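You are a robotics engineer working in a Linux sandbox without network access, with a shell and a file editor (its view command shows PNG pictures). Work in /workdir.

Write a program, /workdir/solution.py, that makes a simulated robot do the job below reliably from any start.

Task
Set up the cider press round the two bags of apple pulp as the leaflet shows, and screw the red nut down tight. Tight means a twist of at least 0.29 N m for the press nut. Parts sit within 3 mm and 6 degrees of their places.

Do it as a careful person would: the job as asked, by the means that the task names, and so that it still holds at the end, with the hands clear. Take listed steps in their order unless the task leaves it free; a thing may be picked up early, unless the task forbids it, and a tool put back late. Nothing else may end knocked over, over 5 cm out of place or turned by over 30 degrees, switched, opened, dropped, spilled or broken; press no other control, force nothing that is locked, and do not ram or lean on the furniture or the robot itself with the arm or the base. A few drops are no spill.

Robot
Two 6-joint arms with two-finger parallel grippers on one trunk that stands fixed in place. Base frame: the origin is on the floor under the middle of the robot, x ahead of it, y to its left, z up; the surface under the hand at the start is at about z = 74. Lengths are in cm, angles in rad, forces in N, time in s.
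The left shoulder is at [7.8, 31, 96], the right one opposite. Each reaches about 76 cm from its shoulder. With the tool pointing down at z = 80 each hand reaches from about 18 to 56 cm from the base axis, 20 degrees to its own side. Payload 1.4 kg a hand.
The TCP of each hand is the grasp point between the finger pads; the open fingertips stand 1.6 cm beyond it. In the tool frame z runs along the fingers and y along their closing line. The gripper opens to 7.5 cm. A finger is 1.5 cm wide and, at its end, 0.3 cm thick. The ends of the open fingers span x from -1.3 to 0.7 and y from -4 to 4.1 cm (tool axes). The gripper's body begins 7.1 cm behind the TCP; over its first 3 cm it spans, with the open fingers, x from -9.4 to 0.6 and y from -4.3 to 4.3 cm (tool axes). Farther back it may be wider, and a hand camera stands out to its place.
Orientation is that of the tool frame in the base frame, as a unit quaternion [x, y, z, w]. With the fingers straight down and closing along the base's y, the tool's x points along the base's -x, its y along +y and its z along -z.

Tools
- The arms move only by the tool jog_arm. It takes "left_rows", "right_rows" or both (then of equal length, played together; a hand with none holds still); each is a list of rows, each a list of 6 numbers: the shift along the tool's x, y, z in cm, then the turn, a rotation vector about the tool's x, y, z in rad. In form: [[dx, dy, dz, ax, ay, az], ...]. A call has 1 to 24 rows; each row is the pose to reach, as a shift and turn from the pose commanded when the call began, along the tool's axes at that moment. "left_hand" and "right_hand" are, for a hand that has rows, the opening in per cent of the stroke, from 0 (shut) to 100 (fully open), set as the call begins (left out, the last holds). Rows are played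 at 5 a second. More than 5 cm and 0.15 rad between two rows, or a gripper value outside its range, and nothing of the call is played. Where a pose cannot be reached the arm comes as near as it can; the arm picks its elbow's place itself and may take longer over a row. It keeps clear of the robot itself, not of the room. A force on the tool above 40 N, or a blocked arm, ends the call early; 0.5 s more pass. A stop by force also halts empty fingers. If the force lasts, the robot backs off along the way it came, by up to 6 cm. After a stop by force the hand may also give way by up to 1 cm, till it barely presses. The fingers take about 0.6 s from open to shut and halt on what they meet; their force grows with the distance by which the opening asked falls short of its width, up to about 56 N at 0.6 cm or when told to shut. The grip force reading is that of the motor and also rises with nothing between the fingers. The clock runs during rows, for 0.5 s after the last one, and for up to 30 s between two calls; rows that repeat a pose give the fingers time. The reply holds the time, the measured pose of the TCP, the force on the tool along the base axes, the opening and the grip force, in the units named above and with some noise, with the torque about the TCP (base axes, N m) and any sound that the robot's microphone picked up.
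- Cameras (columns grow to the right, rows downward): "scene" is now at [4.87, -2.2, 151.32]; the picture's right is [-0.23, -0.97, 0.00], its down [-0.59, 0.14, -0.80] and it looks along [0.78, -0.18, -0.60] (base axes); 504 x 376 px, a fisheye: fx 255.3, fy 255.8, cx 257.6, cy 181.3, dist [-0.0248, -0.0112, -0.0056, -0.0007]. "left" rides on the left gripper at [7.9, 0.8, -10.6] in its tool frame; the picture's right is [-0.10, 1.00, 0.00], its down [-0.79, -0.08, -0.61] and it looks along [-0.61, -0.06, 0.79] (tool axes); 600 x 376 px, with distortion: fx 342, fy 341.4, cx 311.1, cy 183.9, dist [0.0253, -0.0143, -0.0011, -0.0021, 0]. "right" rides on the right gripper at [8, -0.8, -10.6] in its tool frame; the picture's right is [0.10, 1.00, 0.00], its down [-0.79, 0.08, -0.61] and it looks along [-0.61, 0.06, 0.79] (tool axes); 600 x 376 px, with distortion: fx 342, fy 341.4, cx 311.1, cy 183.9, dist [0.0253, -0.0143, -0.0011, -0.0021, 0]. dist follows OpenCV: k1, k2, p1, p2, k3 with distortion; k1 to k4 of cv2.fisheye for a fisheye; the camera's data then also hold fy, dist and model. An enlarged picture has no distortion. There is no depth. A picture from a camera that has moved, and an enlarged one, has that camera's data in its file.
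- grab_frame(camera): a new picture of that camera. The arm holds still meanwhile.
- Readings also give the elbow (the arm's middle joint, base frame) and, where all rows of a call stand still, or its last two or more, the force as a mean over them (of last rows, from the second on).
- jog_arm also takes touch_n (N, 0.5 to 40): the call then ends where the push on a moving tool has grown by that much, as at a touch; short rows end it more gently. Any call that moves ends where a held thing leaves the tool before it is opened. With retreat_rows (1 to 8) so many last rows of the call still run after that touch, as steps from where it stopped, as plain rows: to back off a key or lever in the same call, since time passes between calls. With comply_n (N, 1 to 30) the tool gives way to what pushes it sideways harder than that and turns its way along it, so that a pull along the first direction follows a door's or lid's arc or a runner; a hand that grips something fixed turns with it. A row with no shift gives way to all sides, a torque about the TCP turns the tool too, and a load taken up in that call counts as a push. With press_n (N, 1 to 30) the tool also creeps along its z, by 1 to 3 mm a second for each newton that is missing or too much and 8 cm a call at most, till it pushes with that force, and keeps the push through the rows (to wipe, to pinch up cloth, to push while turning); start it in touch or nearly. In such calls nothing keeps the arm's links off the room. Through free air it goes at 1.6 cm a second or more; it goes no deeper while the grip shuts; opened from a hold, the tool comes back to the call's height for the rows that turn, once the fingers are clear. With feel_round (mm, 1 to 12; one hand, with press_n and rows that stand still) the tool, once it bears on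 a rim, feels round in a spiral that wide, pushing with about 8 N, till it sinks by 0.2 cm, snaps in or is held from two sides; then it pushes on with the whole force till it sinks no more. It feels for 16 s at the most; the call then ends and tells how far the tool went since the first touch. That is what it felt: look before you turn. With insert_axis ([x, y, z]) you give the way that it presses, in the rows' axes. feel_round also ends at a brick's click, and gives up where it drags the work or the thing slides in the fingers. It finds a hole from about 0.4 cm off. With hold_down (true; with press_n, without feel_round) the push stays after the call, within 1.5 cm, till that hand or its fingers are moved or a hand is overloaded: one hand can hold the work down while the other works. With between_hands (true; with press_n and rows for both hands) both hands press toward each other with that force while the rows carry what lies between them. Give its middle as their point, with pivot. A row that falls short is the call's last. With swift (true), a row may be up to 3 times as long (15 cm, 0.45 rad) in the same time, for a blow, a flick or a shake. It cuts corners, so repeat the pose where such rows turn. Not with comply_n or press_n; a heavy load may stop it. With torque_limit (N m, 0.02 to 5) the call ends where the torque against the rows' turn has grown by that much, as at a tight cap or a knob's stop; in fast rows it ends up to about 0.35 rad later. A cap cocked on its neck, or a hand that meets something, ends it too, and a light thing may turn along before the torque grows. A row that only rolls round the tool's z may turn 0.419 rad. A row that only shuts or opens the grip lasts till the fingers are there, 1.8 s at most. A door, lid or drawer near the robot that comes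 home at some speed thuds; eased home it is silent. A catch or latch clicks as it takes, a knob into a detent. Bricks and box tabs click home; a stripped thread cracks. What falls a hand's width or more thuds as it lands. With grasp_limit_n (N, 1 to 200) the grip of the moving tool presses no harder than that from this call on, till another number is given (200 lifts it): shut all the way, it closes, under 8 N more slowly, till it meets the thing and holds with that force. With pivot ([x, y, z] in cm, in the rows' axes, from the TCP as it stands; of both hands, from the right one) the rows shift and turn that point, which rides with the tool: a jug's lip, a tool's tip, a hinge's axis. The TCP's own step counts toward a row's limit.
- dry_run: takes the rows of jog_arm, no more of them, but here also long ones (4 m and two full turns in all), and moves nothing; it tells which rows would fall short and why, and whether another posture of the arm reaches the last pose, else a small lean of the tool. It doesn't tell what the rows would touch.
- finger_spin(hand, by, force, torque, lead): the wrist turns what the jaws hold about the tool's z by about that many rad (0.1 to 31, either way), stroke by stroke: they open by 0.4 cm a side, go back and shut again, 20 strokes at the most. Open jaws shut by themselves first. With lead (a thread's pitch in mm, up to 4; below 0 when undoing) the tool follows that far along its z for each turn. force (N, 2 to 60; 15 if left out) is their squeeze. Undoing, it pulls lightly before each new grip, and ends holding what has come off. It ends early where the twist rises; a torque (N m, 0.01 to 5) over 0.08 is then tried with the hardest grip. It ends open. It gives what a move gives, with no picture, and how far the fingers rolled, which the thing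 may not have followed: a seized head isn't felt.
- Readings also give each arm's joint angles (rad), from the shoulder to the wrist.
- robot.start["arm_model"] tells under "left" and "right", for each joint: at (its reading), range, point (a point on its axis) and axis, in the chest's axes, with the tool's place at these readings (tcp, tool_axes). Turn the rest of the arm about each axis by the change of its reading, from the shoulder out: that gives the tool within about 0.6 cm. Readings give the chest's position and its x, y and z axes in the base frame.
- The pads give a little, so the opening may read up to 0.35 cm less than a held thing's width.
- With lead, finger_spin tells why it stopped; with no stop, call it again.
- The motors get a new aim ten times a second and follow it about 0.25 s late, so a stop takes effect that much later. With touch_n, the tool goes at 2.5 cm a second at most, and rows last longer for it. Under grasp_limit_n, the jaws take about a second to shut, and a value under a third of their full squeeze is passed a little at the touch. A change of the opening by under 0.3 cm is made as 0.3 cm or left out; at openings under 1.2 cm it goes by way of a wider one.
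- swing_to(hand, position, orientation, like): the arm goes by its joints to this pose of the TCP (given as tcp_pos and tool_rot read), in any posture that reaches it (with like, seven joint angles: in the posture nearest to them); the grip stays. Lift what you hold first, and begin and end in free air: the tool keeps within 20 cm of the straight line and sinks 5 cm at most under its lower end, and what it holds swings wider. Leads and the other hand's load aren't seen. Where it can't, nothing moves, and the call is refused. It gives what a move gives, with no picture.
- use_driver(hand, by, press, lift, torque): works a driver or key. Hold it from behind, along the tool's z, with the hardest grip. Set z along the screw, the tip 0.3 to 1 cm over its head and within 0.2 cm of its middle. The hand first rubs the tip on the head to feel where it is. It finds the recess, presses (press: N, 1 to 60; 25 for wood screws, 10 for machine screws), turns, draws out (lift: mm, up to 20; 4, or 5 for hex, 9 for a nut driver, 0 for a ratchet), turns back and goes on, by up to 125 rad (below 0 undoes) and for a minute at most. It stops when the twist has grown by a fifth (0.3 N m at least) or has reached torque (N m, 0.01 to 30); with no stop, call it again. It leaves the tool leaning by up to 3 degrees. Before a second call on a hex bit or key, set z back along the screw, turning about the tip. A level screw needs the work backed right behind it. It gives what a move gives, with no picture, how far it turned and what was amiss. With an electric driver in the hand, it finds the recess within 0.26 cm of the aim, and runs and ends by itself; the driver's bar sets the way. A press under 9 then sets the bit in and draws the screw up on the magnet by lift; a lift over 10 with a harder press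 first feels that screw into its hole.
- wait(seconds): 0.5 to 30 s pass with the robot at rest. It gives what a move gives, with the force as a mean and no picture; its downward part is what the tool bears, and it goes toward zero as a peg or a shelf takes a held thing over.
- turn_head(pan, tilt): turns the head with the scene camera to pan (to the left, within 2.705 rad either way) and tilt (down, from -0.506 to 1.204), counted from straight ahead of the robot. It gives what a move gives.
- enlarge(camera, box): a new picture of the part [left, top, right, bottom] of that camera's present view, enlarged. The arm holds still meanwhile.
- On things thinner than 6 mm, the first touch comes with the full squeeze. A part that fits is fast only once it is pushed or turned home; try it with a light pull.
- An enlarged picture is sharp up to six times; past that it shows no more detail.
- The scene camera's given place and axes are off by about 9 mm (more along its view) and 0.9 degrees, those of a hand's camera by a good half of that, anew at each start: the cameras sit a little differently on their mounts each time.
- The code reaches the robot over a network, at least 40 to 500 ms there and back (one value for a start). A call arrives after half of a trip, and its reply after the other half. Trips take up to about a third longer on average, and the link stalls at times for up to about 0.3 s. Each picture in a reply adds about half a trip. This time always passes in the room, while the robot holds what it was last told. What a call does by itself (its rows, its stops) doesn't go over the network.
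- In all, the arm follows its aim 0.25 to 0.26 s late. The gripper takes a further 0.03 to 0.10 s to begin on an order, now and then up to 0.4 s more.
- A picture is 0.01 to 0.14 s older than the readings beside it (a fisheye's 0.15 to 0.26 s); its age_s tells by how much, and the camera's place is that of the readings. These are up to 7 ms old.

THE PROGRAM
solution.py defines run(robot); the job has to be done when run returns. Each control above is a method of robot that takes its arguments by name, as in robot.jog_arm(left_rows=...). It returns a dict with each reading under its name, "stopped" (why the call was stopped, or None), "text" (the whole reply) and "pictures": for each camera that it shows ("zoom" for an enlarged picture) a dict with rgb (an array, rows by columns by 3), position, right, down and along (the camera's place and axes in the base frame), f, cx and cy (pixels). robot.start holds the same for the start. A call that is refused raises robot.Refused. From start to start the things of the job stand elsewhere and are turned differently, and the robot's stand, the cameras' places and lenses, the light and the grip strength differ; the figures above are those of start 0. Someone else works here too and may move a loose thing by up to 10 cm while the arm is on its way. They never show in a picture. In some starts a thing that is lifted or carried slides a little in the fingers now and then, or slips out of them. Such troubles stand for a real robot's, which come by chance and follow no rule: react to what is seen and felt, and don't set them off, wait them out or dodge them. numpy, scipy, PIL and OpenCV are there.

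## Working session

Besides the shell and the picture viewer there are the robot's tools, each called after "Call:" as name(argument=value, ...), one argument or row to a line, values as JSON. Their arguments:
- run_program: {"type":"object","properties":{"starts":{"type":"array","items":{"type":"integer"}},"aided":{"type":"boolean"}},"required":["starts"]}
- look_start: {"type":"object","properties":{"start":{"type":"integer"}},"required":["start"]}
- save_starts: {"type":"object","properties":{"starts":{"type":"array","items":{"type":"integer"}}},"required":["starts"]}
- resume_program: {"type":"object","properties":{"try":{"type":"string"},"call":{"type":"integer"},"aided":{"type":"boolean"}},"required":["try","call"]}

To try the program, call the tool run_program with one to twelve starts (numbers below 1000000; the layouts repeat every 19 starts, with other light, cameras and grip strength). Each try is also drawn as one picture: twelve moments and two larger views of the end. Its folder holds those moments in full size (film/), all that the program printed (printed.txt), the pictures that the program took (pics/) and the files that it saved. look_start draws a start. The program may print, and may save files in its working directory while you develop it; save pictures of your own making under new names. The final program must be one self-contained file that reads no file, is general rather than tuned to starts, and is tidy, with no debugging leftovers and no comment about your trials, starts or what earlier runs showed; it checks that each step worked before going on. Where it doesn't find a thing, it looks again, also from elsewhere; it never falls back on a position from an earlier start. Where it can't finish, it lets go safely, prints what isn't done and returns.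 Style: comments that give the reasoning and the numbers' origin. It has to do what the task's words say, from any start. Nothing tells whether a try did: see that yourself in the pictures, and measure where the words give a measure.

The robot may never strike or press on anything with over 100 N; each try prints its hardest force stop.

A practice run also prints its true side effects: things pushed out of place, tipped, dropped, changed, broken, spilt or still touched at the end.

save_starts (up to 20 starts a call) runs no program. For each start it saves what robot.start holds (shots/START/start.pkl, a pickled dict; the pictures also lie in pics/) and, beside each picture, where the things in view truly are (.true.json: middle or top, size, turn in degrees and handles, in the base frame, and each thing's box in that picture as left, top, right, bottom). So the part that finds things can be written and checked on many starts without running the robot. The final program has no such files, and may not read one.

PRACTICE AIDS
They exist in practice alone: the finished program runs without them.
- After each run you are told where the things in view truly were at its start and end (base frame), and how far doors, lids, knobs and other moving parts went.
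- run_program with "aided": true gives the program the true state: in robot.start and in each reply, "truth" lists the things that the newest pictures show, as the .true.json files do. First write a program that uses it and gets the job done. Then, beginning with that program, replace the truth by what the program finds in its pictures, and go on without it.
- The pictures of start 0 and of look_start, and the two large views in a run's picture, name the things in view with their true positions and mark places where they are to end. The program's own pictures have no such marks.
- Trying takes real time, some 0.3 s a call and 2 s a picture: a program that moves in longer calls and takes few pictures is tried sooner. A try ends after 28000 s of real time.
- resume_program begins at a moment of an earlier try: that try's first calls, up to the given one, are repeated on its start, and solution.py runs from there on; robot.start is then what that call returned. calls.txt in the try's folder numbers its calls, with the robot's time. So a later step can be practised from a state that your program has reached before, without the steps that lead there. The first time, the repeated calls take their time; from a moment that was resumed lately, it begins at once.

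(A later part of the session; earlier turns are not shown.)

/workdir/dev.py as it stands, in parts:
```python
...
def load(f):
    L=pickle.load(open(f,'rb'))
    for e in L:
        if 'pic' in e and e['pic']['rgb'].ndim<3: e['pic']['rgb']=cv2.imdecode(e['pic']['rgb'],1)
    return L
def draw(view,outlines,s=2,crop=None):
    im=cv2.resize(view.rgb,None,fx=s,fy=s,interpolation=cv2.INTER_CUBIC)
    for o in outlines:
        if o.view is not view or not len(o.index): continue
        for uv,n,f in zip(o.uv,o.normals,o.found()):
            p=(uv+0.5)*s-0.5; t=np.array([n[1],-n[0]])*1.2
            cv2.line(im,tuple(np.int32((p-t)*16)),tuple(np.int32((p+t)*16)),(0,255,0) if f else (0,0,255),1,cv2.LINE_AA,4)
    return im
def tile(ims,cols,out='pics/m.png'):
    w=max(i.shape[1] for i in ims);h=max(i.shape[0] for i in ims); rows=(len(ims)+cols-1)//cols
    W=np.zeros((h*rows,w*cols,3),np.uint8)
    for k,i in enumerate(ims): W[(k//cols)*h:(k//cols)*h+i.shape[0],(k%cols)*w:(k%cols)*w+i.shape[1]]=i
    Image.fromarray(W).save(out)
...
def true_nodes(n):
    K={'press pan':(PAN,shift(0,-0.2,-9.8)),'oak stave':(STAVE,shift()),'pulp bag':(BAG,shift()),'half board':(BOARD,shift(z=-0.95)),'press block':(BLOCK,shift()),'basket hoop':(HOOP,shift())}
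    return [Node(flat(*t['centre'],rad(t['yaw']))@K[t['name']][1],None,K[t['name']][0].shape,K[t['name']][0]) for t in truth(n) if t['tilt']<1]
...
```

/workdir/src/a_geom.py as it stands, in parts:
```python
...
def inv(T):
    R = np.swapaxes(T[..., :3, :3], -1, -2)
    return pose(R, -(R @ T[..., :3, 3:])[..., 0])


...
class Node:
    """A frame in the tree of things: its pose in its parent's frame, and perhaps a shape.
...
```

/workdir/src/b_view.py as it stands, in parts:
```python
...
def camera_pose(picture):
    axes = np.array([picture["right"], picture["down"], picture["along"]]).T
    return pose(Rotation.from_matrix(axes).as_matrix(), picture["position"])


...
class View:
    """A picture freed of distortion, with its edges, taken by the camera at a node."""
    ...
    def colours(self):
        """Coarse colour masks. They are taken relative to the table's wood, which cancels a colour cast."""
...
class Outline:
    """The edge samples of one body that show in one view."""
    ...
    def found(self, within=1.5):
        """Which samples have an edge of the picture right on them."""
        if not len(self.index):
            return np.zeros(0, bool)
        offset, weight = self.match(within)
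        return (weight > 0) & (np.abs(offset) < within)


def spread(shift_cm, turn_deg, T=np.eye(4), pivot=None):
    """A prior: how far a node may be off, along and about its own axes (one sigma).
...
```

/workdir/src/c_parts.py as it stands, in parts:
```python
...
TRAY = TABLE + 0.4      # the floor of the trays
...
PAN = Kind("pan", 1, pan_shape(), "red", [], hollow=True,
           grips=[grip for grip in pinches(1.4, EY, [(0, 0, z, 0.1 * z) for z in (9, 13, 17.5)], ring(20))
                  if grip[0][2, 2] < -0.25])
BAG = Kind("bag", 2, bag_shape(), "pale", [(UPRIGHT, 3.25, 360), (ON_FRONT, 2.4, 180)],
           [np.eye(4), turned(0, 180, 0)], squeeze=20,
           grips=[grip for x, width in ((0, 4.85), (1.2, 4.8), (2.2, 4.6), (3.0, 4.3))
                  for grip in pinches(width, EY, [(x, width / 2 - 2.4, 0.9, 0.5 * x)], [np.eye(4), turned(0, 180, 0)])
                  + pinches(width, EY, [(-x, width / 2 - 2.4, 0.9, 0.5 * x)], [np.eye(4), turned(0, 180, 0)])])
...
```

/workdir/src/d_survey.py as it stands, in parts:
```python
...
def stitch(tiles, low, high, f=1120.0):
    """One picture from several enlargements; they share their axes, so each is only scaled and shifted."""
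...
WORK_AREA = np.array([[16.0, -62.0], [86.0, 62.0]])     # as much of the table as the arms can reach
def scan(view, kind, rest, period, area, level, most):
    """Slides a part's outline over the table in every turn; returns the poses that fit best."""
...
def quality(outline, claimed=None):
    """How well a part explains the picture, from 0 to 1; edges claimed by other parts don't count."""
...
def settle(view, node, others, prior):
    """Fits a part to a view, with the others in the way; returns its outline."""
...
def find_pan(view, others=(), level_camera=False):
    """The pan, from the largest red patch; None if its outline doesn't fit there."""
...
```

```bash
cd /workdir; cat src/g_bench.py src/h_work.py exp/dbg.py exp/e8.py dev.py
```

```text
# --------------------------------------------------------------------------
# What is where: kept up to date from the scene camera and the hands' cameras
# --------------------------------------------------------------------------

class Bench:
    """The robot and the things before it. The world is the scene camera's, levelled on the pan."""

    def __init__(self, robot):
        self.robot = robot
        self.arms = [Arm(robot, "left"), Arm(robot, "right")]
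        self.eye, self.view, self.pan, self.fence, self.things = None, None, None, None, []

    def obstacles(self, *ignored):
        known = [BASE_PLATE, self.fence, self.pan] + self.things
        return [body for body in known if body and body not in ignored + tuple(arm.held for arm in self.arms)]

    def travel(self, arm, q, opening=None):
        """Takes an arm to joint angles by a free way, after the other has made room."""
        for other in self.arms:
            if other is not arm and q is not arm.rest:
                self.park(other)
        width = arm.width if opening is None else max(arm.width, opening)
        bodies = self.obstacles()
        up, down = (way_up(arm, end, width, bodies) for end in (arm.q, q))
        across = find_path(arm, up[-1], down[-1], width, bodies)
        if len(up) > 1:
            arm.follow(up[1:], 1.5)
        arm.trim = arm.trim * (arm.held is not None) * np.r_[EZ, 0, 0, 0]
        for corner in across:
            arm.follow([corner], opening=opening)
        if len(down) > 1:
            arm.settle(arm.errors.true_pose(down[-1]), 0.3)
            arm.follow(down[-2::-1], 1.2)

    def park(self, arm):
        if np.abs(arm.q - arm.rest).max() > 0.1:
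            self.travel(arm, arm.rest)

    def panorama(self):
        """The whole table in eight enlargements, with both arms out of the way."""
        for arm in self.arms:
            self.park(arm)
        if self.eye is None:
            self.robot.turn_head(pan=0.0, tilt=1.0)
        whole = self.robot.grab_frame(camera="scene")["pictures"]["scene"]
        tiles = [self.robot.enlarge(camera="scene", box=fisheye_box(whole, centre - 0.225, centre + 0.225))
                 for centre in np.array(list(itertools.product((-0.6, -0.2, 0.2, 0.6), (-0.2, 0.22))))]
        picture = stitch([tile["pictures"]["zoom"] for tile in tiles], (-0.81, -0.41), (0.81, 0.43))
        self.eye = self.eye or Node(camera_pose(picture))
        self.view = View(picture, self.eye)
        return self.view

    def survey(self):
        """Checks every known thing against a new panorama, and looks for those that are missing."""
        view = self.panorama()
        self.relocate_pan(view)
        for thing in list(self.things):
            others = [body for body in [self.pan] + self.things if body is not thing]
            probe = Node(thing.world, kind=thing.kind)
            share, count = agreement([settle(view, probe, others, spread((0.15, 0.15, 0), (0, 0, 2), probe.T))])
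            if count > 25 and share < 0.5:
                self.things.remove(thing)
        for fallen in (False, True):
            wanted = {kind: kind.count - sum(thing.kind is kind for thing in self.things) for kind in KINDS}
            for thing in detect(view, wanted, [self.pan] + self.things, fallen=fallen):
                # It may stand on a tray or beside one, and so lie nearer or farther along the line of sight.
                sight = thing.T[:3, :3].T @ unit(thing.T[:3, 3] - self.eye.T[:3, 3])
                lean = 5 if fallen else 0.3
                thing.doubt = np.c_[spread((0.15, 0.15, 0.05), (lean, lean, 4), thing.T), 0.4 * np.r_[sight, 0, 0, 0]]
                self.things.append(thing)
        self.fence = find_fence(view, [self.pan] + self.things)

    def relocate_pan(self, view):
        inside = [thing for thing in self.things if thing.parent is self.pan]
        if self.pan:
            start = self.pan.T
            outline = settle(view, self.pan, self.things, spread((0.3, 0.3, 0), (0, 0, 1.5)))
            if agreement([outline])[0] > 0.7:
                return
            self.pan.T = start
        found = find_pan(view, level_camera=self.pan is None)
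        if found is None:
            raise Trouble("the pan isn't to be seen")
        self.pan = self.pan or found
        self.pan.T, self.pan.doubt = found.T, spread((0.04, 0.04, 0), (0, 0, 0.15))

    def grab(self, arm):
        return self.robot.grab_frame(camera=arm.name)["pictures"][arm.name]

    def look(self, arm, focus=None, prior=None, picture=None):
        """Fits the hand's pose, and one thing's within a prior, to a picture of the hand's camera.

        Returns the share of that thing's outline which is found, and the same for all the rest.
        """
        view = View(picture or self.grab(arm), arm.camera)
        bodies = [self.pan] + self.things + arm.parts
        eye = arm.camera.world[:3, 3]
        around = [body for body in [self.pan] + self.things
                  if body is not focus and np.linalg.norm(body.world[:3, 3] - eye) < 45]
        priors = {arm.hand: root(arm.errors.prior(arm.q)[0]), **{body: body.doubt for body in around}}
        if focus:
            priors[focus] = focus.doubt if prior is None else prior
        means = {node: node.T for node in priors}
        size = np.abs(priors[arm.hand][3:]).max()
        for scale in (1, 0.35) if size > 0.015 else (1,):
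            search([Outline(view, body, bodies) for body in around], arm.hand, scale * priors[arm.hand], 800)
        if focus:
            for scale in (1, 0.3):
                search([Outline(view, focus, bodies)], focus, scale * priors[focus], 800)
        outlines = {body: Outline(view, body, bodies) for body in around + [focus] * bool(focus)}
        covariances = refine(list(outlines.values()), priors, means)
        share, count = agreement([outlines.pop(focus)] if focus else [])
        share *= min(count / 20, 1)
        rest, count = agreement(outlines.values())
        rest = rest if count > 40 else share
        self.note(arm, view, focus, share, rest, means, covariances)
        if rest > 0.55:
            arm.errors.learn(arm.q, arm.hand.T, covariances[arm.hand])
        arm.hand.T = arm.errors.true_pose(arm.q)
        for node in around + [focus] * bool(focus):
            if node is focus and share > 0.55:
                node.doubt = root(2 * covariances[node])
            elif node is not self.pan or rest <= 0.55:
                node.T = means[node]
        return share, rest

    def note(self, *args):
        pass

    def calibrate(self, arm):
        """Learns the arm's errors from views of the pan, and the camera's mount from its own fingers."""
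        target = self.pan.T[:3, 3] + 4 * EZ
        heading = np.degrees(np.arctan2(*(target - shoulder(arm.side))[1::-1]))
        shots = []
        for opening, turn, pitch, roll in ((2.5, 0, 30, 0), (5.0, 25, 12, 15), (3.5, -25, 20, -15)):
            # The pan is to lie some 30 cm before the camera, in the part of the picture above the fingers.
            T = np.array([tool_pose(target, heading + turn, pitch + more, roll) @ shift(5, 0, -back)
                          for more in (0, 12, 24) for back in (24, 21, 18)])
            good = (slack(arm.errors.joints_for(T)) > 0.12) & (clearance(arm, T, STROKE, self.obstacles()) >= FAR)
            if good.any():
                self.travel(arm, arm.errors.joints_for(T[good.argmax()]), opening)
                arm.take_in(self.robot.wait(seconds=0.7))
                shots.append((self.grab(arm), arm.width))
                self.fit_mount(arm, shots)
                self.look(arm, picture=shots[-1][0])

    def fit_mount(self, arm, shots):
        hand = Node(np.eye(4))
        camera, prior = Node(arm.camera.T, hand), spread(0.45, 0.3)
        rigs = [(View(picture, camera), [Node(shift(y=side * width / 2), hand, FINGER_SHAPES[side]) for side in (1, -1)])
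                for picture, width in shots]

        def outlines():
            return [Outline(view, finger, fingers) for view, fingers in rigs for finger in fingers]

        for scale in (1.1, 0.6, 0.2) if len(shots) == 1 else (0.2,):
            search(outlines(), camera, scale * prior)
        refine(outlines(), {camera: prior}, {camera: arm.mount})
        arm.camera.T = camera.T


# --------------------------------------------------------------------------
# Taking a part and setting it into a place
# --------------------------------------------------------------------------

def pick(bench, arm, thing, grip):
    """Takes a thing by one of its grips and lifts it clear."""
    kind = thing.kind
    width = kind.widths[grip]
    opening = min(width + GAPE, STROKE)

    def target():
        return thing.world @ kind.grips[grip]

    bench.travel(arm, arm.errors.joints_for(backed_off(target(), stand_off(kind))), opening)
    for distance, doubt in ((stand_off(kind), spread((0.3, 0.3, 0), (0, 0, 3), thing.world)), (2.0, np.zeros((6, 0)))):
        arm.move(backed_off(target(), distance))
        arm.settle(backed_off(target(), distance), 0.25)
        if bench.look(arm, thing, np.c_[thing.doubt, doubt])[0] < 0.55:
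            raise Trouble(f"the {kind.name} isn't where it was seen")
    arm.move(backed_off(target(), 0.4), 0.5)
    arm.settle(backed_off(target(), 0.4), 0.15)
    arm.move(target(), 0.4)
    arm.settle(target(), 0.1, tries=3)
    hold = inv(arm.hand.T) @ thing.world
    arm.grip(0, kind.squeeze)
    print("  gripped", arm.width, width, arm.reply[arm.name + "_gripper_force"])
    if abs(arm.width - width) > 0.6:
        arm.grip(opening)
        raise Trouble(f"the fingers didn't close on the {kind.name}")
    # The pads square the part up and centre it; along their faces it stays as it was.
    off = to_row(hold @ kind.grips[grip]) * [1, 0, 1, 0, 1, 0]
    thing.parent, thing.T, arm.held = arm.hand, from_row(off) @ inv(kind.grips[grip]), thing
    arm.move(raised(arm.hand.T, 3.0))


def check_hold(bench, arm, first):
    """Looks how the held thing lies in the fingers, and where the hand is."""
    thing = arm.held
    loose = 3 if thing.kind in (BAG, HOOP, PAN) else 1
    usual = spread((0.15, 0.04 * loose, 0.15), (0.5 * loose, 1.2 * loose, 0.5 * loose), thing.T, PAD)
    slid = spread((0.5, 0.1, 0.6), (loose, 6, loose), thing.T, PAD)
    picture = bench.grab(arm)
    for prior in (usual if first else np.c_[thing.doubt, 0.4 * usual], slid):
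        share, rest = bench.look(arm, thing, prior, picture)
        if share > 0.6:
            break
    else:
        raise Trouble(f"the {thing.kind.name} isn't in the fingers as it was")
    if rest < 0.55:
        raise Trouble("the press isn't where it was seen")


def lower(arm, target, height, end, point):
    """Creeps down from a height over the target to another; returns the height at which the hand stays.

    The arm is soft: when it falls 5 mm behind, it pushes with a few newtons, and that ends it.
    """
    start = height
    while height > end + 1e-6:
        height = max(end, height - (0.2 if start - height < 1.0 else 0.5))
        arm.follow([arm.errors.joints_for(raised(target, height))], 0.4)
        miss = arm.miss(raised(target, height), point)
        print("   h %.2f" % height, miss[:3], arm.force)
        if miss[2] < -0.5:
            break
        if miss[2] > -0.25:
            arm.trim[:2] += 0.7 * miss[:2]
    return -arm.miss(target, point)[2]


def put(bench, arm, place, turn):
    """Sets the held thing into a place, lets go, and looks at it; turn is one of its like turns."""
    thing, kind = arm.held, place.kind

    def target(offset=(0, 0, 0)):
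        return place.world @ shift(*offset) @ kind.alike[turn] @ inv(thing.T)

    def foot():
        points = apply(thing.T, kind.points)
        heights = points @ arm.hand.T[2, :3]
        return points[heights < heights.min() + 0.5].mean(0)

    bench.travel(arm, arm.errors.joints_for(target(place.way_in[0])))
    for k, offset in enumerate(place.way_in):
        arm.move(target(offset))
        arm.settle(target(offset), 0.2, foot())
        check_hold(bench, arm, k == 0)
    hover = place.way_in[-1][2]
    arm.settle(raised(target(), hover), 0.06, foot(), 8)
    left = lower(arm, target(), hover, place.drop - 0.3, foot())
    print("  left", left)
    if left > place.drop + 0.4:
        raise Trouble(f"the {kind.name} doesn't go down into its place")
    release(bench, arm, place.base)
    thing.T = place.T @ kind.alike[turn]
    thing.doubt = spread((0.15, 0.15, 0.15), 2)
    arm.move(backed_off(arm.hand.T, stand_off(kind)))
    share, _ = bench.look(arm, thing)
    print("  placed", kind.name, "%.2f" % share, to_row(inv(place.T) @ thing.T @ inv(kind.alike[turn])) * [1, 1, 1, 57, 57, 57])
    place.thing = thing


def release(bench, arm, base):
    thing, arm.held = arm.held, None
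    # The command is eased to where the hand is, or the arm would spring when the fingers open.
    arm.trim[:] = 0
    arm.follow([arm.q], 0.4)
    thing.hang_on(base)
    arm.grip(min(arm.width + LET_GO + 0.1, STROKE))
import pickle, time
np.set_printoptions(precision=2,suppress=True,linewidth=190)
_count=[0]
def _draw(view,outlines,s=1.5):
    im=cv2.resize(view.rgb,None,fx=s,fy=s,interpolation=cv2.INTER_CUBIC)
    for o in outlines:
        if not len(o.index): continue
        for uv,n,f in zip(o.uv,o.normals,o.found()):
            p=(uv+0.5)*s-0.5; t=np.array([n[1],-n[0]])*1.2
            cv2.line(im,tuple(np.int32((p-t)*16)),tuple(np.int32((p+t)*16)),(0,255,0) if f else (0,0,255),1,cv2.LINE_AA,4)
    return im
def _note(self,arm,view,focus,share,rest,means,cov):
    _count[0]+=1; bodies=[self.pan]+self.things+arm.parts
    cv2.imwrite('L%03d.jpg'%_count[0],_draw(view,[Outline(view,b,bodies) for b in bodies])[...,::-1],[1,88])
    k=[1,1,1,57.3,57.3,57.3]
    print('  L%d t%.0f'%(_count[0],arm.reply['clock']),arm.name[0],'%.2f %.2f'%(share,rest),'hand',to_row(inv(means[arm.hand])@arm.hand.T)*k,*((focus.kind.name,to_row(inv(means[focus])@focus.T)*k,np.sqrt(np.diag(cov[focus]))[:3]) if focus else ()))
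Bench.note=_note
_survey=Bench.survey
def _s(self):
    t=time.process_time()
    try: _survey(self)
    finally:
        _count[0]+=1; b=[self.pan]+self.things
        if self.pan: cv2.imwrite('L%03d.jpg'%_count[0],_draw(self.view,[Outline(self.view,x,b) for x in b],1)[...,::-1],[1,88])
        print('  L%d survey %d things %.0fs'%(_count[0],len(self.things),time.process_time()-t))
Bench.survey=_s
def direct(bench,place,loose):
    opts=[]; bodies=bench.obstacles()
    for arm in bench.arms:
        pc={t:pick_costs(arm,t,[b for b in bodies]) for t in loose}
        wanted=np.isfinite(list(pc.values())).any(0)
        if wanted.any():
            c,turns=put_costs(arm,place,[b for b in bodies if b.kind is not PAN or place.kind is not PAN],wanted)
            opts+=[((c+x).min(),t,arm,(c+x).argmin(),turns) for t,x in pc.items()]
    c,t,arm,g,turns=min(opts,key=lambda o:o[0])
    print(place.kind.name,arm.name,'cost %.1f'%c,t.world[:3,3])
    if not np.isfinite(c): return
    pick(bench,arm,t,g); put(bench,arm,place,turns[g])
def run(robot):
    bench=Bench(robot); bench.survey()
    for arm in bench.arms: bench.calibrate(arm)
    steps=leaflet_steps(bench.pan)
    for place in steps[0]+steps[1][1:4]:
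        direct(bench,place,[t for t in bench.things if t.kind is place.kind and t.parent is None])
import pickle, time, glob, sys, json
from PIL import Image
PIXEL_MIDDLE=0.0
def load(f):
    L=pickle.load(open(f,'rb'))
    for e in L:
        if 'pic' in e and e['pic']['rgb'].ndim<3: e['pic']['rgb']=cv2.imdecode(e['pic']['rgb'],1)
    return L
def draw(view,outlines,s=2,crop=None):
    im=cv2.resize(view.rgb,None,fx=s,fy=s,interpolation=cv2.INTER_CUBIC)
    for o in outlines:
        if o.view is not view or not len(o.index): continue
        for uv,n,f in zip(o.uv,o.normals,o.found()):
            p=(uv+0.5)*s-0.5; t=np.array([n[1],-n[0]])*1.2
            cv2.line(im,tuple(np.int32((p-t)*16)),tuple(np.int32((p+t)*16)),(0,255,0) if f else (0,0,255),1,cv2.LINE_AA,4)
    return im
def tile(ims,cols,out='pics/m.png'):
    w=max(i.shape[1] for i in ims);h=max(i.shape[0] for i in ims); rows=(len(ims)+cols-1)//cols
    W=np.zeros((h*rows,w*cols,3),np.uint8)
    for k,i in enumerate(ims): W[(k//cols)*h:(k//cols)*h+i.shape[0],(k%cols)*w:(k%cols)*w+i.shape[1]]=i
    Image.fromarray(W).save(out)
def truth(n):
    seen={}
    for c in ('scene','left','right'):
        for t in json.load(open(f'shots/{n%19}/pics/000_{c}.true.json'))['things']: seen[(t['name'],tuple(t['centre']))]=t
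    return list(seen.values())
np.set_printoptions(precision=3,suppress=True,linewidth=170)
RUNS={n:f'runs/009_start{n}/log.pkl' for n in (19,22,23,26,27,28,29,31,33,34,36)}; RUNS.update({n:f'runs/014_start{n}/log.pkl' for n in (32,35,37)})
def pano(n):
    L=load(RUNS[n]); return stitch([e['pic'] for e in L[1:9]],(-0.81,-0.41),(0.81,0.43)),L
def true_nodes(n):
    K={'press pan':(PAN,shift(0,-0.2,-9.8)),'oak stave':(STAVE,shift()),'pulp bag':(BAG,shift()),'half board':(BOARD,shift(z=-0.95)),'press block':(BLOCK,shift()),'basket hoop':(HOOP,shift())}
    return [Node(flat(*t['centre'],rad(t['yaw']))@K[t['name']][1],None,K[t['name']][0].shape,K[t['name']][0]) for t in truth(n) if t['tilt']<1]
def meas(r,h): return pose(Rotation.from_quat(r[h+'_tool_rot']).as_matrix(),r[h+'_tcp_pos'])
```

```bash
cd /workdir; sed -n 268,300p src/a_geom.py; cat exp/feas.py exp/dettest.py; ls runs runs/016_start17 runs/016_start17/* | head -80; cat runs/016_start17/printed.txt | head -80
```

```text
        return nearest

    def entry(self, eye, rays):
        hit = np.full(len(rays), np.inf)
        near = np.linalg.norm(np.cross(unit(rays), eye), axis=1) < self.reach
        if near.any():
            hit[near] = np.min([solid.entry(eye, rays[near]) for solid in self.solids], axis=0)
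        return hit


class Node:
    """A frame in the tree of things: its pose in its parent's frame, and perhaps a shape.

    doubt: for a part, the spread within which its pose is known.
    """

    def __init__(self, T, parent=None, shape=None, kind=None):
        self.T, self.parent, self.kind, self.doubt = T, parent, kind, None
        self.shape = shape or (kind and kind.shape)

    @property
    def world(self):
        return self.T if self.parent is None else self.parent.world @ self.T

    def place(self, T):
        self.T = T if self.parent is None else inv(self.parent.world) @ T

    def hang_on(self, parent):
        T, self.parent = self.world, parent
        self.place(T)

    def rides_on(self, other):
        return self is other or (self.parent is not None and self.parent.rides_on(other))
import glob,types
for f in sorted(glob.glob('src/*.py'))+['dev.py']: exec(open(f).read())
# parts on the right tray relative to the hoop, measured from a panorama
try: REL=pickle.load(open('data/rel.pkl','rb'))
except Exception:
    P,L=pano(26); v=View(P,Node(camera_pose(P))); pan=find_pan(v,level_camera=True); DEBUG=0
    F=detect(v,{k:k.count for k in (HOOP,BOARD,BLOCK,CROSS,NUT,WASHER)},[pan]); h=[f for f in F if f.kind is HOOP][0]
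    REL=[(f.kind.name,shift(*-h.T[:3,3]*[1,1,0])@f.T) for f in F]; pickle.dump(REL,open('data/rel.pkl','wb'))
def world(n):
    T=true_nodes(n); pan=[t for t in T if t.kind is PAN][0]; h=[t for t in T if t.kind is HOOP][0]
    things=[t for t in T if t.kind in (STAVE,BAG)]+[Node(shift(*h.T[:2,3])@X,kind=[k for k in KINDS if k.name==name][0]) for name,X in REL]
    rb=types.SimpleNamespace(start=pickle.load(open(f'shots/{n%19}/start.pkl','rb')))
    return pan,things,[Arm(rb,'left'),Arm(rb,'right')]
if __name__=='__main__':
  for n in [int(a) for a in sys.argv[1:]]:
    pan,things,arms=world(n); t0=time.time(); out=[]; loose=list(things)
    for step in leaflet_steps(pan):
        todo=list(step)
        while todo:
            bodies=[pan,BASE_PLATE]+things; kind=todo[0].kind; opts=[]
            for arm in arms:
                pc={t:pick_costs(arm,t,bodies) for t in loose if t.kind is kind}
                if not pc: continue
                wanted=np.isfinite(list(pc.values())).any(0)
                if not wanted.any(): continue
                for p in todo[:1]:
                    c,turns=put_costs(arm,p,bodies,wanted)
                    opts+=[((c+x).min(),t,p,arm,(c+x).argmin(),turns) for t,x in pc.items()]
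            p=todo.pop(0)
            if not opts or not np.isfinite(min(o[0] for o in opts)):
                t=[t for t in loose if t.kind is kind]
                canput=[np.isfinite(put_costs(a,p,bodies,np.ones(len(kind.grips),bool))[0]).any() for a in arms]
                out.append('%s:NO(pick %d put %d)'%(kind.name[:3],bool(opts),any(canput))); t=t[0] if t else None
            else:
                c,t,p,arm,g,turns=min(opts,key=lambda o:o[0]); out.append('%s%s%.1f'%(kind.name[:2] if kind is not STAVE else '',arm.name[0].upper(),c))
            if t: loose.remove(t); t.T=p.world
    print(n,pan.T[:2,3].round(),'%.0fs'%(time.time()-t0),' '.join(out),flush=True)
import glob
for f in sorted(glob.glob('src/*.py'))+['dev.py']: exec(open(f).read())
ims=[]
for n in [int(a) for a in sys.argv[1:]] or RUNS:
    t0=time.time(); P,L=pano(n); cam=Node(camera_pose(P)); v=View(P,cam); m=cam.T.copy()
    DEBUG=1; detect.rest={}; pan=find_pan(v,level_camera=True); F=[pan]+detect(v,{k:k.count for k in KINDS},[pan],least=0.3); t1=time.time()
    print(n,'%.1fs'%(t1-t0),' '.join('%s:%s'%(k.name[:5],','.join('%.0f'%(100*f.q) for f in F if f.kind is k)) for k in KINDS),[(k.kind.name,round(q,2)) for k,q in sorted([a for a in detect.rest.items() if all(overlap(a[0],f)<0.3 for f in F)],key=lambda a:-a[1])[:2]],'pan %.2f'%agreement([Outline(v,pan,F)])[0])
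    T=true_nodes(n); C=pan.T@inv([t for t in T if t.kind is PAN][0].T)
    for t in T:
        X=C@t.T; e,a=min([(np.linalg.norm(f.T[:2,3]-X[:2,3]),abs(np.degrees(wrap(2*(yaw_of(f.T)-yaw_of(X))))/2)*(t.kind is not HOOP)) for f in F if f.kind is t.kind]+[(99,0)])
        if e>0.7 or a>5: print('   MISS',t.kind.name,t.T[:2,3],'%.1f %.0f'%(e,a))
    ims.append(draw(v,[Outline(v,f,F) for f in F],1)[150:850,150:1750])
tile([cv2.resize(i[:,100:1000],None,fx=0.9,fy=0.9) for i in ims],2) if len(ims)<5 else 0
runs/016_start17/L001.jpg
runs/016_start17/L002.jpg
runs/016_start17/L003.jpg
runs/016_start17/L004.jpg
runs/016_start17/L005.jpg
runs/016_start17/L006.jpg
runs/016_start17/L007.jpg
runs/016_start17/L008.jpg
runs/016_start17/L009.jpg
runs/016_start17/L010.jpg
runs/016_start17/L011.jpg
runs/016_start17/L012.jpg
runs/016_start17/calls.txt
runs/016_start17/film.png
runs/016_start17/printed.txt
runs/016_start17/solution.py

runs:
002_start3
003_start3
004_start18
005_start18
006_start4
006_start9
007_start4
007_start9
008_start1
008_start11
008_start13
008_start16
008_start18
008_start2
008_start5
008_start6
009_start19
009_start22
009_start23
009_start26
009_start27
009_start28
009_start29
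009_start31
009_start33
009_start34
009_start36
010_start22
011_start22
012_start22
013_start22
014_start22
014_start32
014_start35
014_start37
015_start17
016_start17

runs/016_start17:
L001.jpg
L002.jpg
L003.jpg
L004.jpg
L005.jpg
L006.jpg
L007.jpg
L008.jpg
L009.jpg
L010.jpg
L011.jpg
L012.jpg
calls.txt
film
film.png
pics
printed.txt
solution.py

runs/016_start17/film:
00_0s.png
01_10s.png
02_52s.png
  L1 survey 20 things 30s
  L2 t48 l 0.00 0.83 hand [ 1.09  1.13 -0.38 -2.18  1.34 -1.01]
  L3 t52 l 0.00 0.86 hand [ 0.03 -0.07  0.21 -0.14  0.4   0.04]
  L4 t58 l 0.00 0.85 hand [-0.19 -0.   -0.2  -0.13  0.05  0.01]
  L5 t72 r 0.00 0.87 hand [-1.05  1.31 -0.17 -1.29 -2.83 -2.61]
  L6 t76 r 0.00 0.86 hand [-0.06 -0.11  0.11  0.24 -0.19 -0.21]
  L7 t82 r 0.00 0.88 hand [ 0.02  0.15  0.06  0.34  0.16 -0.  ]
bag left cost 4.1 [27.85 35.87 77.65]
  L8 t102 l 0.98 0.95 hand [ 0.02  0.27  0.07 -0.1  -0.14 -0.16] bag [ 0.05 -0.06 -0.08  0.    0.   -0.1 ] [0.12 0.11 0.16]
  L9 t105 l 0.98 0.97 hand [-0.08  0.01  0.01  0.06 -0.15  0.03] bag [ 0.04 -0.02  0.   -0.   -0.   -0.12] [0.09 0.09 0.13]
  gripped 4.58 4.3 18.6
  L10 t142 l 0.93 0.83 hand [-0.15  0.04  0.03  0.14 -0.12 -0.  ] bag [-0.12 -0.11  0.04  0.6  -0.52 -0.14] [0.06 0.06 0.06]
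  L11 t146 l 0.89 0.81 hand [0.03 0.06 0.   0.11 0.02 0.03] bag [ 0.    0.01 -0.02  0.26 -0.11  0.22] [0.06 0.09 0.06]
   h 2.30 [0.14 0.11 0.05] [ 4.4 -1.5 -3. ]
   h 2.10 [0.18 0.01 0.12] [ 2.1 -1.2 -2.7]
   h 1.90 [ 0.13 -0.1   0.28] [-3.6  1.4 -2.3]
   h 1.70 [-0.01 -0.1   0.33] [-2.6  0.1 -2.1]
   h 1.50 [-0.12  0.03  0.23] [-0.2  0.6 -2.2]
   h 1.00 [-0.11  0.11  0.18] [ 1.8 -1.  -3. ]
   h 0.50 [-0.06 -0.05  0.03] [-0.4 -0.6 -2.1]
   h -0.00 [-0.23  0.05 -0.46] [ 3.5 -0.7 -1.4]
   h -0.30 [-0.18  0.24 -0.69] [-0.5  1.   0.2]
  left 0.3901362901524625
  L12 t166 l 0.92 0.85 hand [ 0.09  0.03  0.03 -0.08  0.09 -0.02] bag [ 0.02  0.08  0.17 -1.93 -0.01  0.18] [0.07 0.06 0.11]
  placed bag 0.92 [ 0.02  0.08  0.17 -1.92 -0.01  0.18]
Traceback (most recent call last):
  File "solution.py", line 1770, in run
    direct(bench,place,[t for t in bench.things if t.kind is place.kind and t.parent is None])
    ~~~~~~^^^^^^^^^^^^^^^^^^^^^^^^^^^^^^^^^^^^^^^^^^^^^^^^^^^^^^^^^^^^^^^^^^^^^^^^^^^^^^^^^^^^
  File "solution.py", line 1761, in direct
    c,t,arm,g,turns=min(opts,key=lambda o:o[0])
                    ~~~^^^^^^^^^^^^^^^^^^^^^^^^
ValueError: min() iterable argument is empty
```

View /workdir/runs/016_start17/L001.jpg

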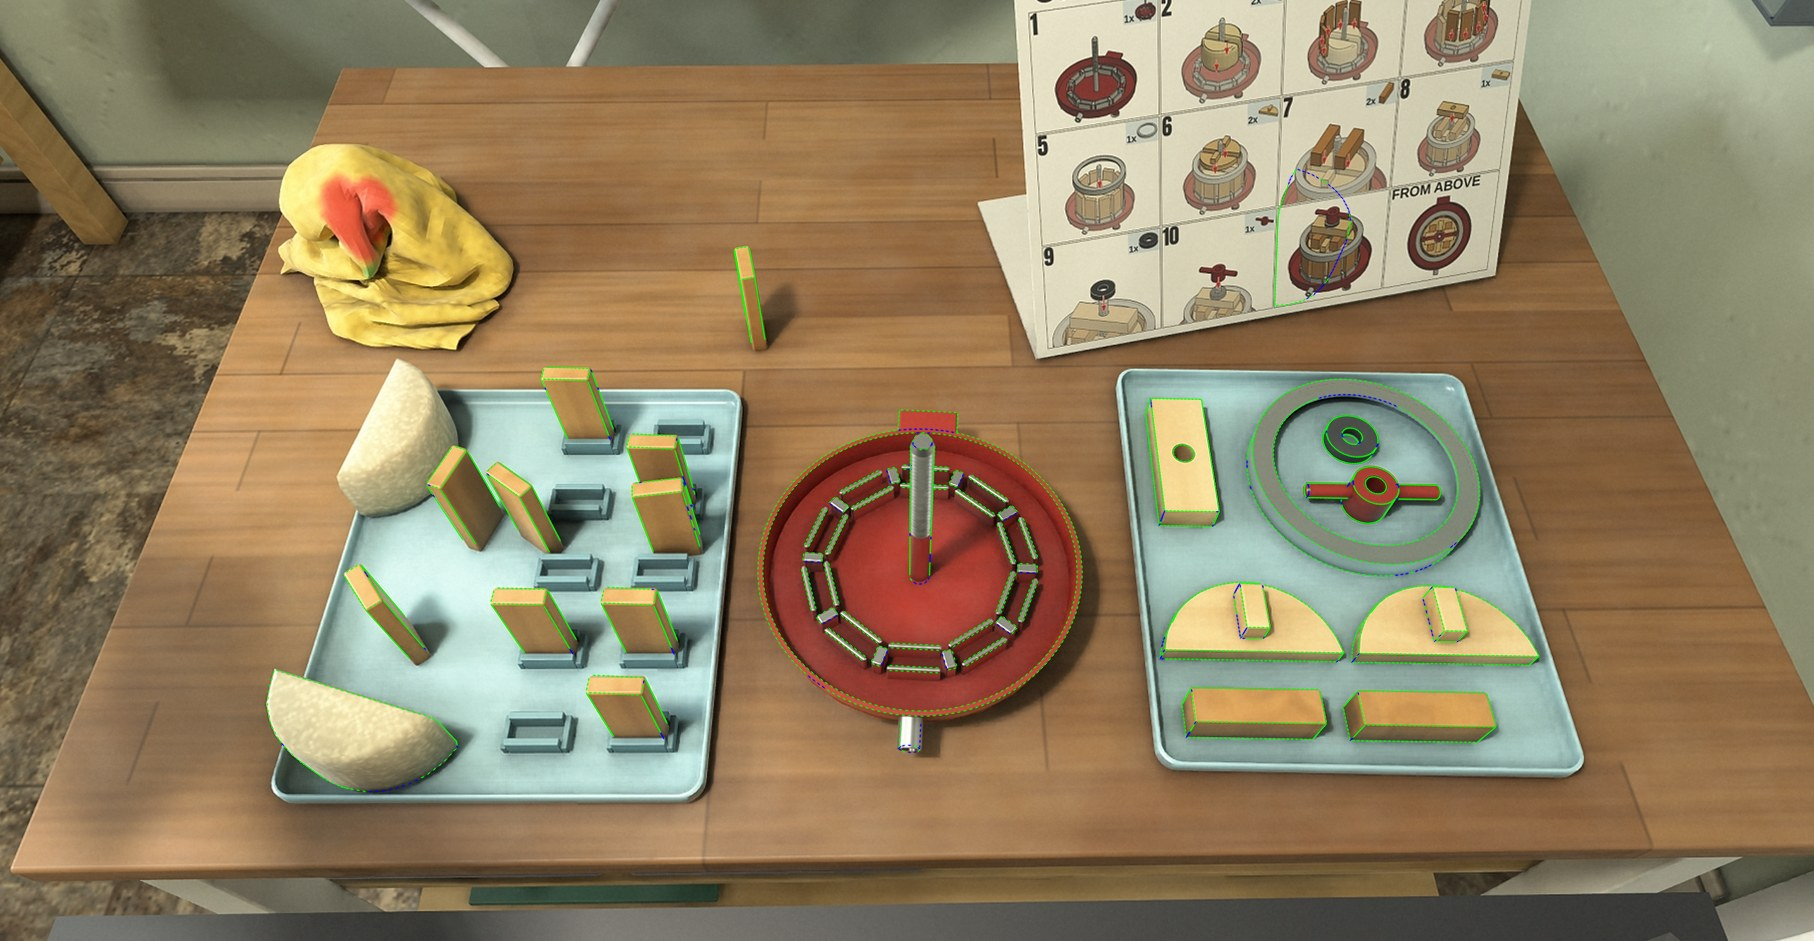

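```bash
cd /workdir; ls runs/016_start17/pics | head -30; cat runs/016_start17/pics/$(ls runs/016_start17/pics | grep json | sed -n 3p); head -30 runs/016_start17/calls.txt | cut -c1-200; python3 - <<'E'
import json
for n in range(19):
    seen={}
    for c in ('scene','left','right'):
        for t in json.load(open(f'shots/{n}/pics/000_{c}.true.json'))['things']: seen[(t['name'],tuple(t['centre']))]=t
    print(n,[(t['centre'],t['yaw'],t['tilt']) for t in seen.values() if t['name'] in('pulp bag','press pan')])
E
```

```text
000_left.json
000_left.png
000_right.json
000_right.png
000_scene.json
000_scene.png
005_scene.json
005_scene.png
006_zoom.json
006_zoom.png
007_zoom.json
007_zoom.png
008_zoom.json
008_zoom.png
009_zoom.json
009_zoom.png
010_zoom.json
010_zoom.png
011_zoom.json
011_zoom.png
012_zoom.json
012_zoom.png
013_zoom.json
013_zoom.png
017_left.json
017_left.png
021_left.json
021_left.png
025_left.json
025_left.png
{"position": [1.52, -0.71, 146.9], "right": [-0.1151, -0.9934, 0.0], "down": [-0.9212, 0.1067, -0.3743], "along": [0.3718, -0.0431, -0.9273], "f": 255.3, "cx": 257.6, "cy": 181.3, "fy": 255.8, "dist": [-0.0248, -0.0112, -0.0056, -0.0007], "model": "fisheye", "age_s": 0.16}1 4.0 s jog_arm
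2 8.1 s jog_arm
3 9.4 s turn_head
4 9.6 s grab_frame
5 9.9 s enlarge
6 10.1 s enlarge
7 10.4 s enlarge
8 10.6 s enlarge
9 10.9 s enlarge
10 11.1 s enlarge
11 11.4 s enlarge
12 11.7 s enlarge
13 46.2 s jog_arm
14 47.5 s wait
15 47.7 s grab_frame
16 50.9 s jog_arm
17 52.2 s wait
18 52.4 s grab_frame
19 56.8 s jog_arm
20 58.1 s wait
21 58.3 s grab_frame
22 62.3 s jog_arm
23 65.8 s jog_arm
24 70.3 s jog_arm
25 71.7 s wait
26 71.8 s grab_frame
27 75.0 s jog_arm
28 76.3 s wait
29 76.5 s grab_frame
30 81.0 s jog_arm
0 [([51.5, -9.8, 83.8], -87.0, 0), ([60.1, 29.7, 77.6], 14.0, 0), ([45.0, 28.0, 77.6], 0.0, 0)]
1 [([47.8, -0.2, 83.8], -89.0, 0), ([55.1, 37.1, 77.6], -2.0, 0), ([38.5, 39.7, 77.6], -169.0, 0)]
2 [([38.1, -14.0, 83.8], -94.0, 0), ([45.0, 23.0, 77.6], 0.0, 0), ([31.4, 23.1, 77.6], -55.0, 0)]
3 [([56.7, 0.0, 83.8], -94.0, 0), ([61.5, 34.4, 77.6], 174.0, 0), ([51.3, 41.7, 77.6], -5.0, 0)]
4 [([37.0, -4.5, 83.8], -90.0, 0), ([44.7, 35.4, 77.6], -30.0, 0), ([25.0, 32.4, 77.6], 76.0, 0)]
5 [([57.0, -8.4, 83.8], 88.0, 0), ([61.8, 27.6, 77.6], -53.0, 0), ([45.0, 28.0, 77.6], 0.0, 0)]
6 [([42.9, 4.4, 83.8], -92.0, 0), ([49.7, 41.5, 77.6], 64.0, 0), ([30.0, 44.5, 77.6], 169.0, 0)]
7 [([46.0, -14.5, 83.8], -88.0, 0), ([55.0, 23.0, 77.6], 0.0, 0), ([42.0, 23.7, 77.6], 0.0, 0)]
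8 [([39.7, -0.9, 83.8], -90.0, 0), ([51.1, 37.4, 77.6], -82.0, 0), ([28.1, 37.6, 77.6], 36.0, 0)]
9 [([46.6, -3.3, 83.8], -86.0, 0), ([54.1, 34.3, 77.6], -1.0, 0), ([36.0, 32.1, 77.6], 1.0, 0)]
10 [([53.2, -6.0, 83.8], -90.0, 0), ([53.4, 32.8, 77.6], 99.0, 0), ([40.0, 33.0, 77.6], 0.0, 0)]
11 [([46.4, -10.6, 83.8], -87.0, 0), ([54.9, 30.0, 77.6], -51.0, 0), ([43.2, 29.0, 77.6], -90.0, 0)]
12 [([36.4, -11.0, 83.8], -90.0, 0), ([49.1, 28.5, 77.6], -144.0, 0), ([26.9, 27.8, 77.6], 16.0, 0)]
13 [([51.7, -15.6, 83.8], -94.0, 0), ([59.4, 24.8, 77.6], 0.0, 0), ([44.4, 24.7, 77.6], 0.0, 0)]
14 [([39.0, 1.0, 83.8], -90.0, 0), ([49.3, 38.1, 77.6], -61.0, 0), ([29.9, 39.6, 77.6], 4.0, 0)]
15 [([42.1, -7.8, 83.8], 86.0, 0), ([45.0, 28.0, 77.6], 0.0, 0), ([30.0, 28.0, 77.6], 0.0, 0)]
16 [([40.6, 4.7, 83.8], -87.0, 0), ([50.9, 43.3, 77.6], -96.0, 0), ([30.0, 43.0, 77.6], 0.0, 0)]
17 [([40.3, -2.2, 83.8], -94.0, 0), ([52.0, 36.1, 77.6], 171.0, 0), ([28.5, 34.7, 77.6], 73.0, 0)]
18 [([32.2, -8.6, 83.8], -88.0, 0), ([40.0, 28.0, 77.6], 0.0, 0), ([25.0, 28.0, 77.6], 0.0, 0)]
```

```bash
cd /workdir; cat >> dev.py <<'E'
def pic(path):
    p=json.load(open(path[:-4]+'.json')); p['rgb']=np.array(Image.open(path).convert('RGB')); return p
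def run_pano(folder,k=0):
    fs=sorted(glob.glob(folder+'/pics/*_zoom.png'),key=lambda f:int(f.split('/')[-1].split('_')[0]))[8*k:8*k+8]
    return stitch([pic(f) for f in fs],(-0.81,-0.41),(0.81,0.43))
E
cat > exp/t1.py <<'E'
import glob
for f in sorted(glob.glob('src/*.py'))+['dev.py']: exec(open(f).read())
P=run_pano('runs/016_start17'); v=View(P,Node(camera_pose(P))); pan=find_pan(v,level_camera=True)
T=true_nodes(17); C=pan.T@inv([t for t in T if t.kind is PAN][0].T)
for t in T: t.T=C@t.T
os=[]
for t in T:
    if t.kind is BAG:
        o=Outline(v,t,T); print(t.T[:3,3],quality(o),o.found().mean(),len(o.index)); 
        o=settle(v,t,[x for x in T if x is not t],spread((.3,.3,0),(0,0,6),t.T)); print(t.T[:3,3],quality(o),o.found().mean()); os.append(o)
S=scan(v,BAG,*BAG.rests[0],WORK_AREA,TRAY,30)
for X in S:
    n=Node(X,kind=BAG); q=quality(settle(v,n,[pan],spread((.3,.3,0),(0,0,6),X))); print(X[:2,3].round(1),'%.2f'%q,end='; ')
im=draw(v,os,2)[600:1700,450:1150]
m=cv2.resize(v.colours['pale'].reshape(v.size[::-1]).astype(np.uint8)*255,None,fx=2,fy=2)[600:1700,450:1150]
r=cv2.resize(v.ridge.astype(np.uint8)*255,None,fx=2,fy=2)[600:1700,450:1150]
tile([im,np.dstack([m//2,m//2,r])],2)
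E
export OMP_NUM_THREADS=1 OPENBLAS_NUM_THREADS=1; python3 exp/t1.py
```

```text
[51.697 37.584 77.6  ] 0.3422405763129759 0.5662650602409639 83
[51.408 37.73  77.6  ] 0.5584637727830847 0.7831325301204819
[28.22  35.843 77.6  ] 0.2551850016569302 0.3829787234042553 94
[27.869 35.901 77.6  ] 0.673813391772223 0.8936170212765957
[27.8 35.9] 0.68; [50.9 37.5] 0.46; [57.9 59.3] 0.32; [60.8 59.3] 0.42; [56.3 59.3] 0.39; [72.  59.6] 0.36; [53.4 63.8] 0.36; [41.3 63.8] 0.21; [74.6 60.6] 0.28; [38.4 62.2] 0.24; [56.3 63.4] 0.21; [ 73.6 -45. ] 0.44; [ 85.4 -48.6] 0.33; [ 72.3 -34.8] 0.45; [66.2 59.3] 0.40; [52.5 60.6] 0.24; [ 35.5 -23.9] 0.36; [40.3 63.8] 0.17; [52.5 61.5] 0.30; [59.2 63.1] 0.27; [ 68.2 -14.3] 0.30; [53.8 61.2] 0.30; [72.  60.6] 0.32; [ 85.1 -51.8] 0.30; [ 82.9 -26.2] 0.16; [54.4 59.3] 0.28; [74.2 62.5] 0.33; [ 80.  -14.6] 0.25; [53.4 59. ] 0.33; [41.3 60.2] 0.30; 
```

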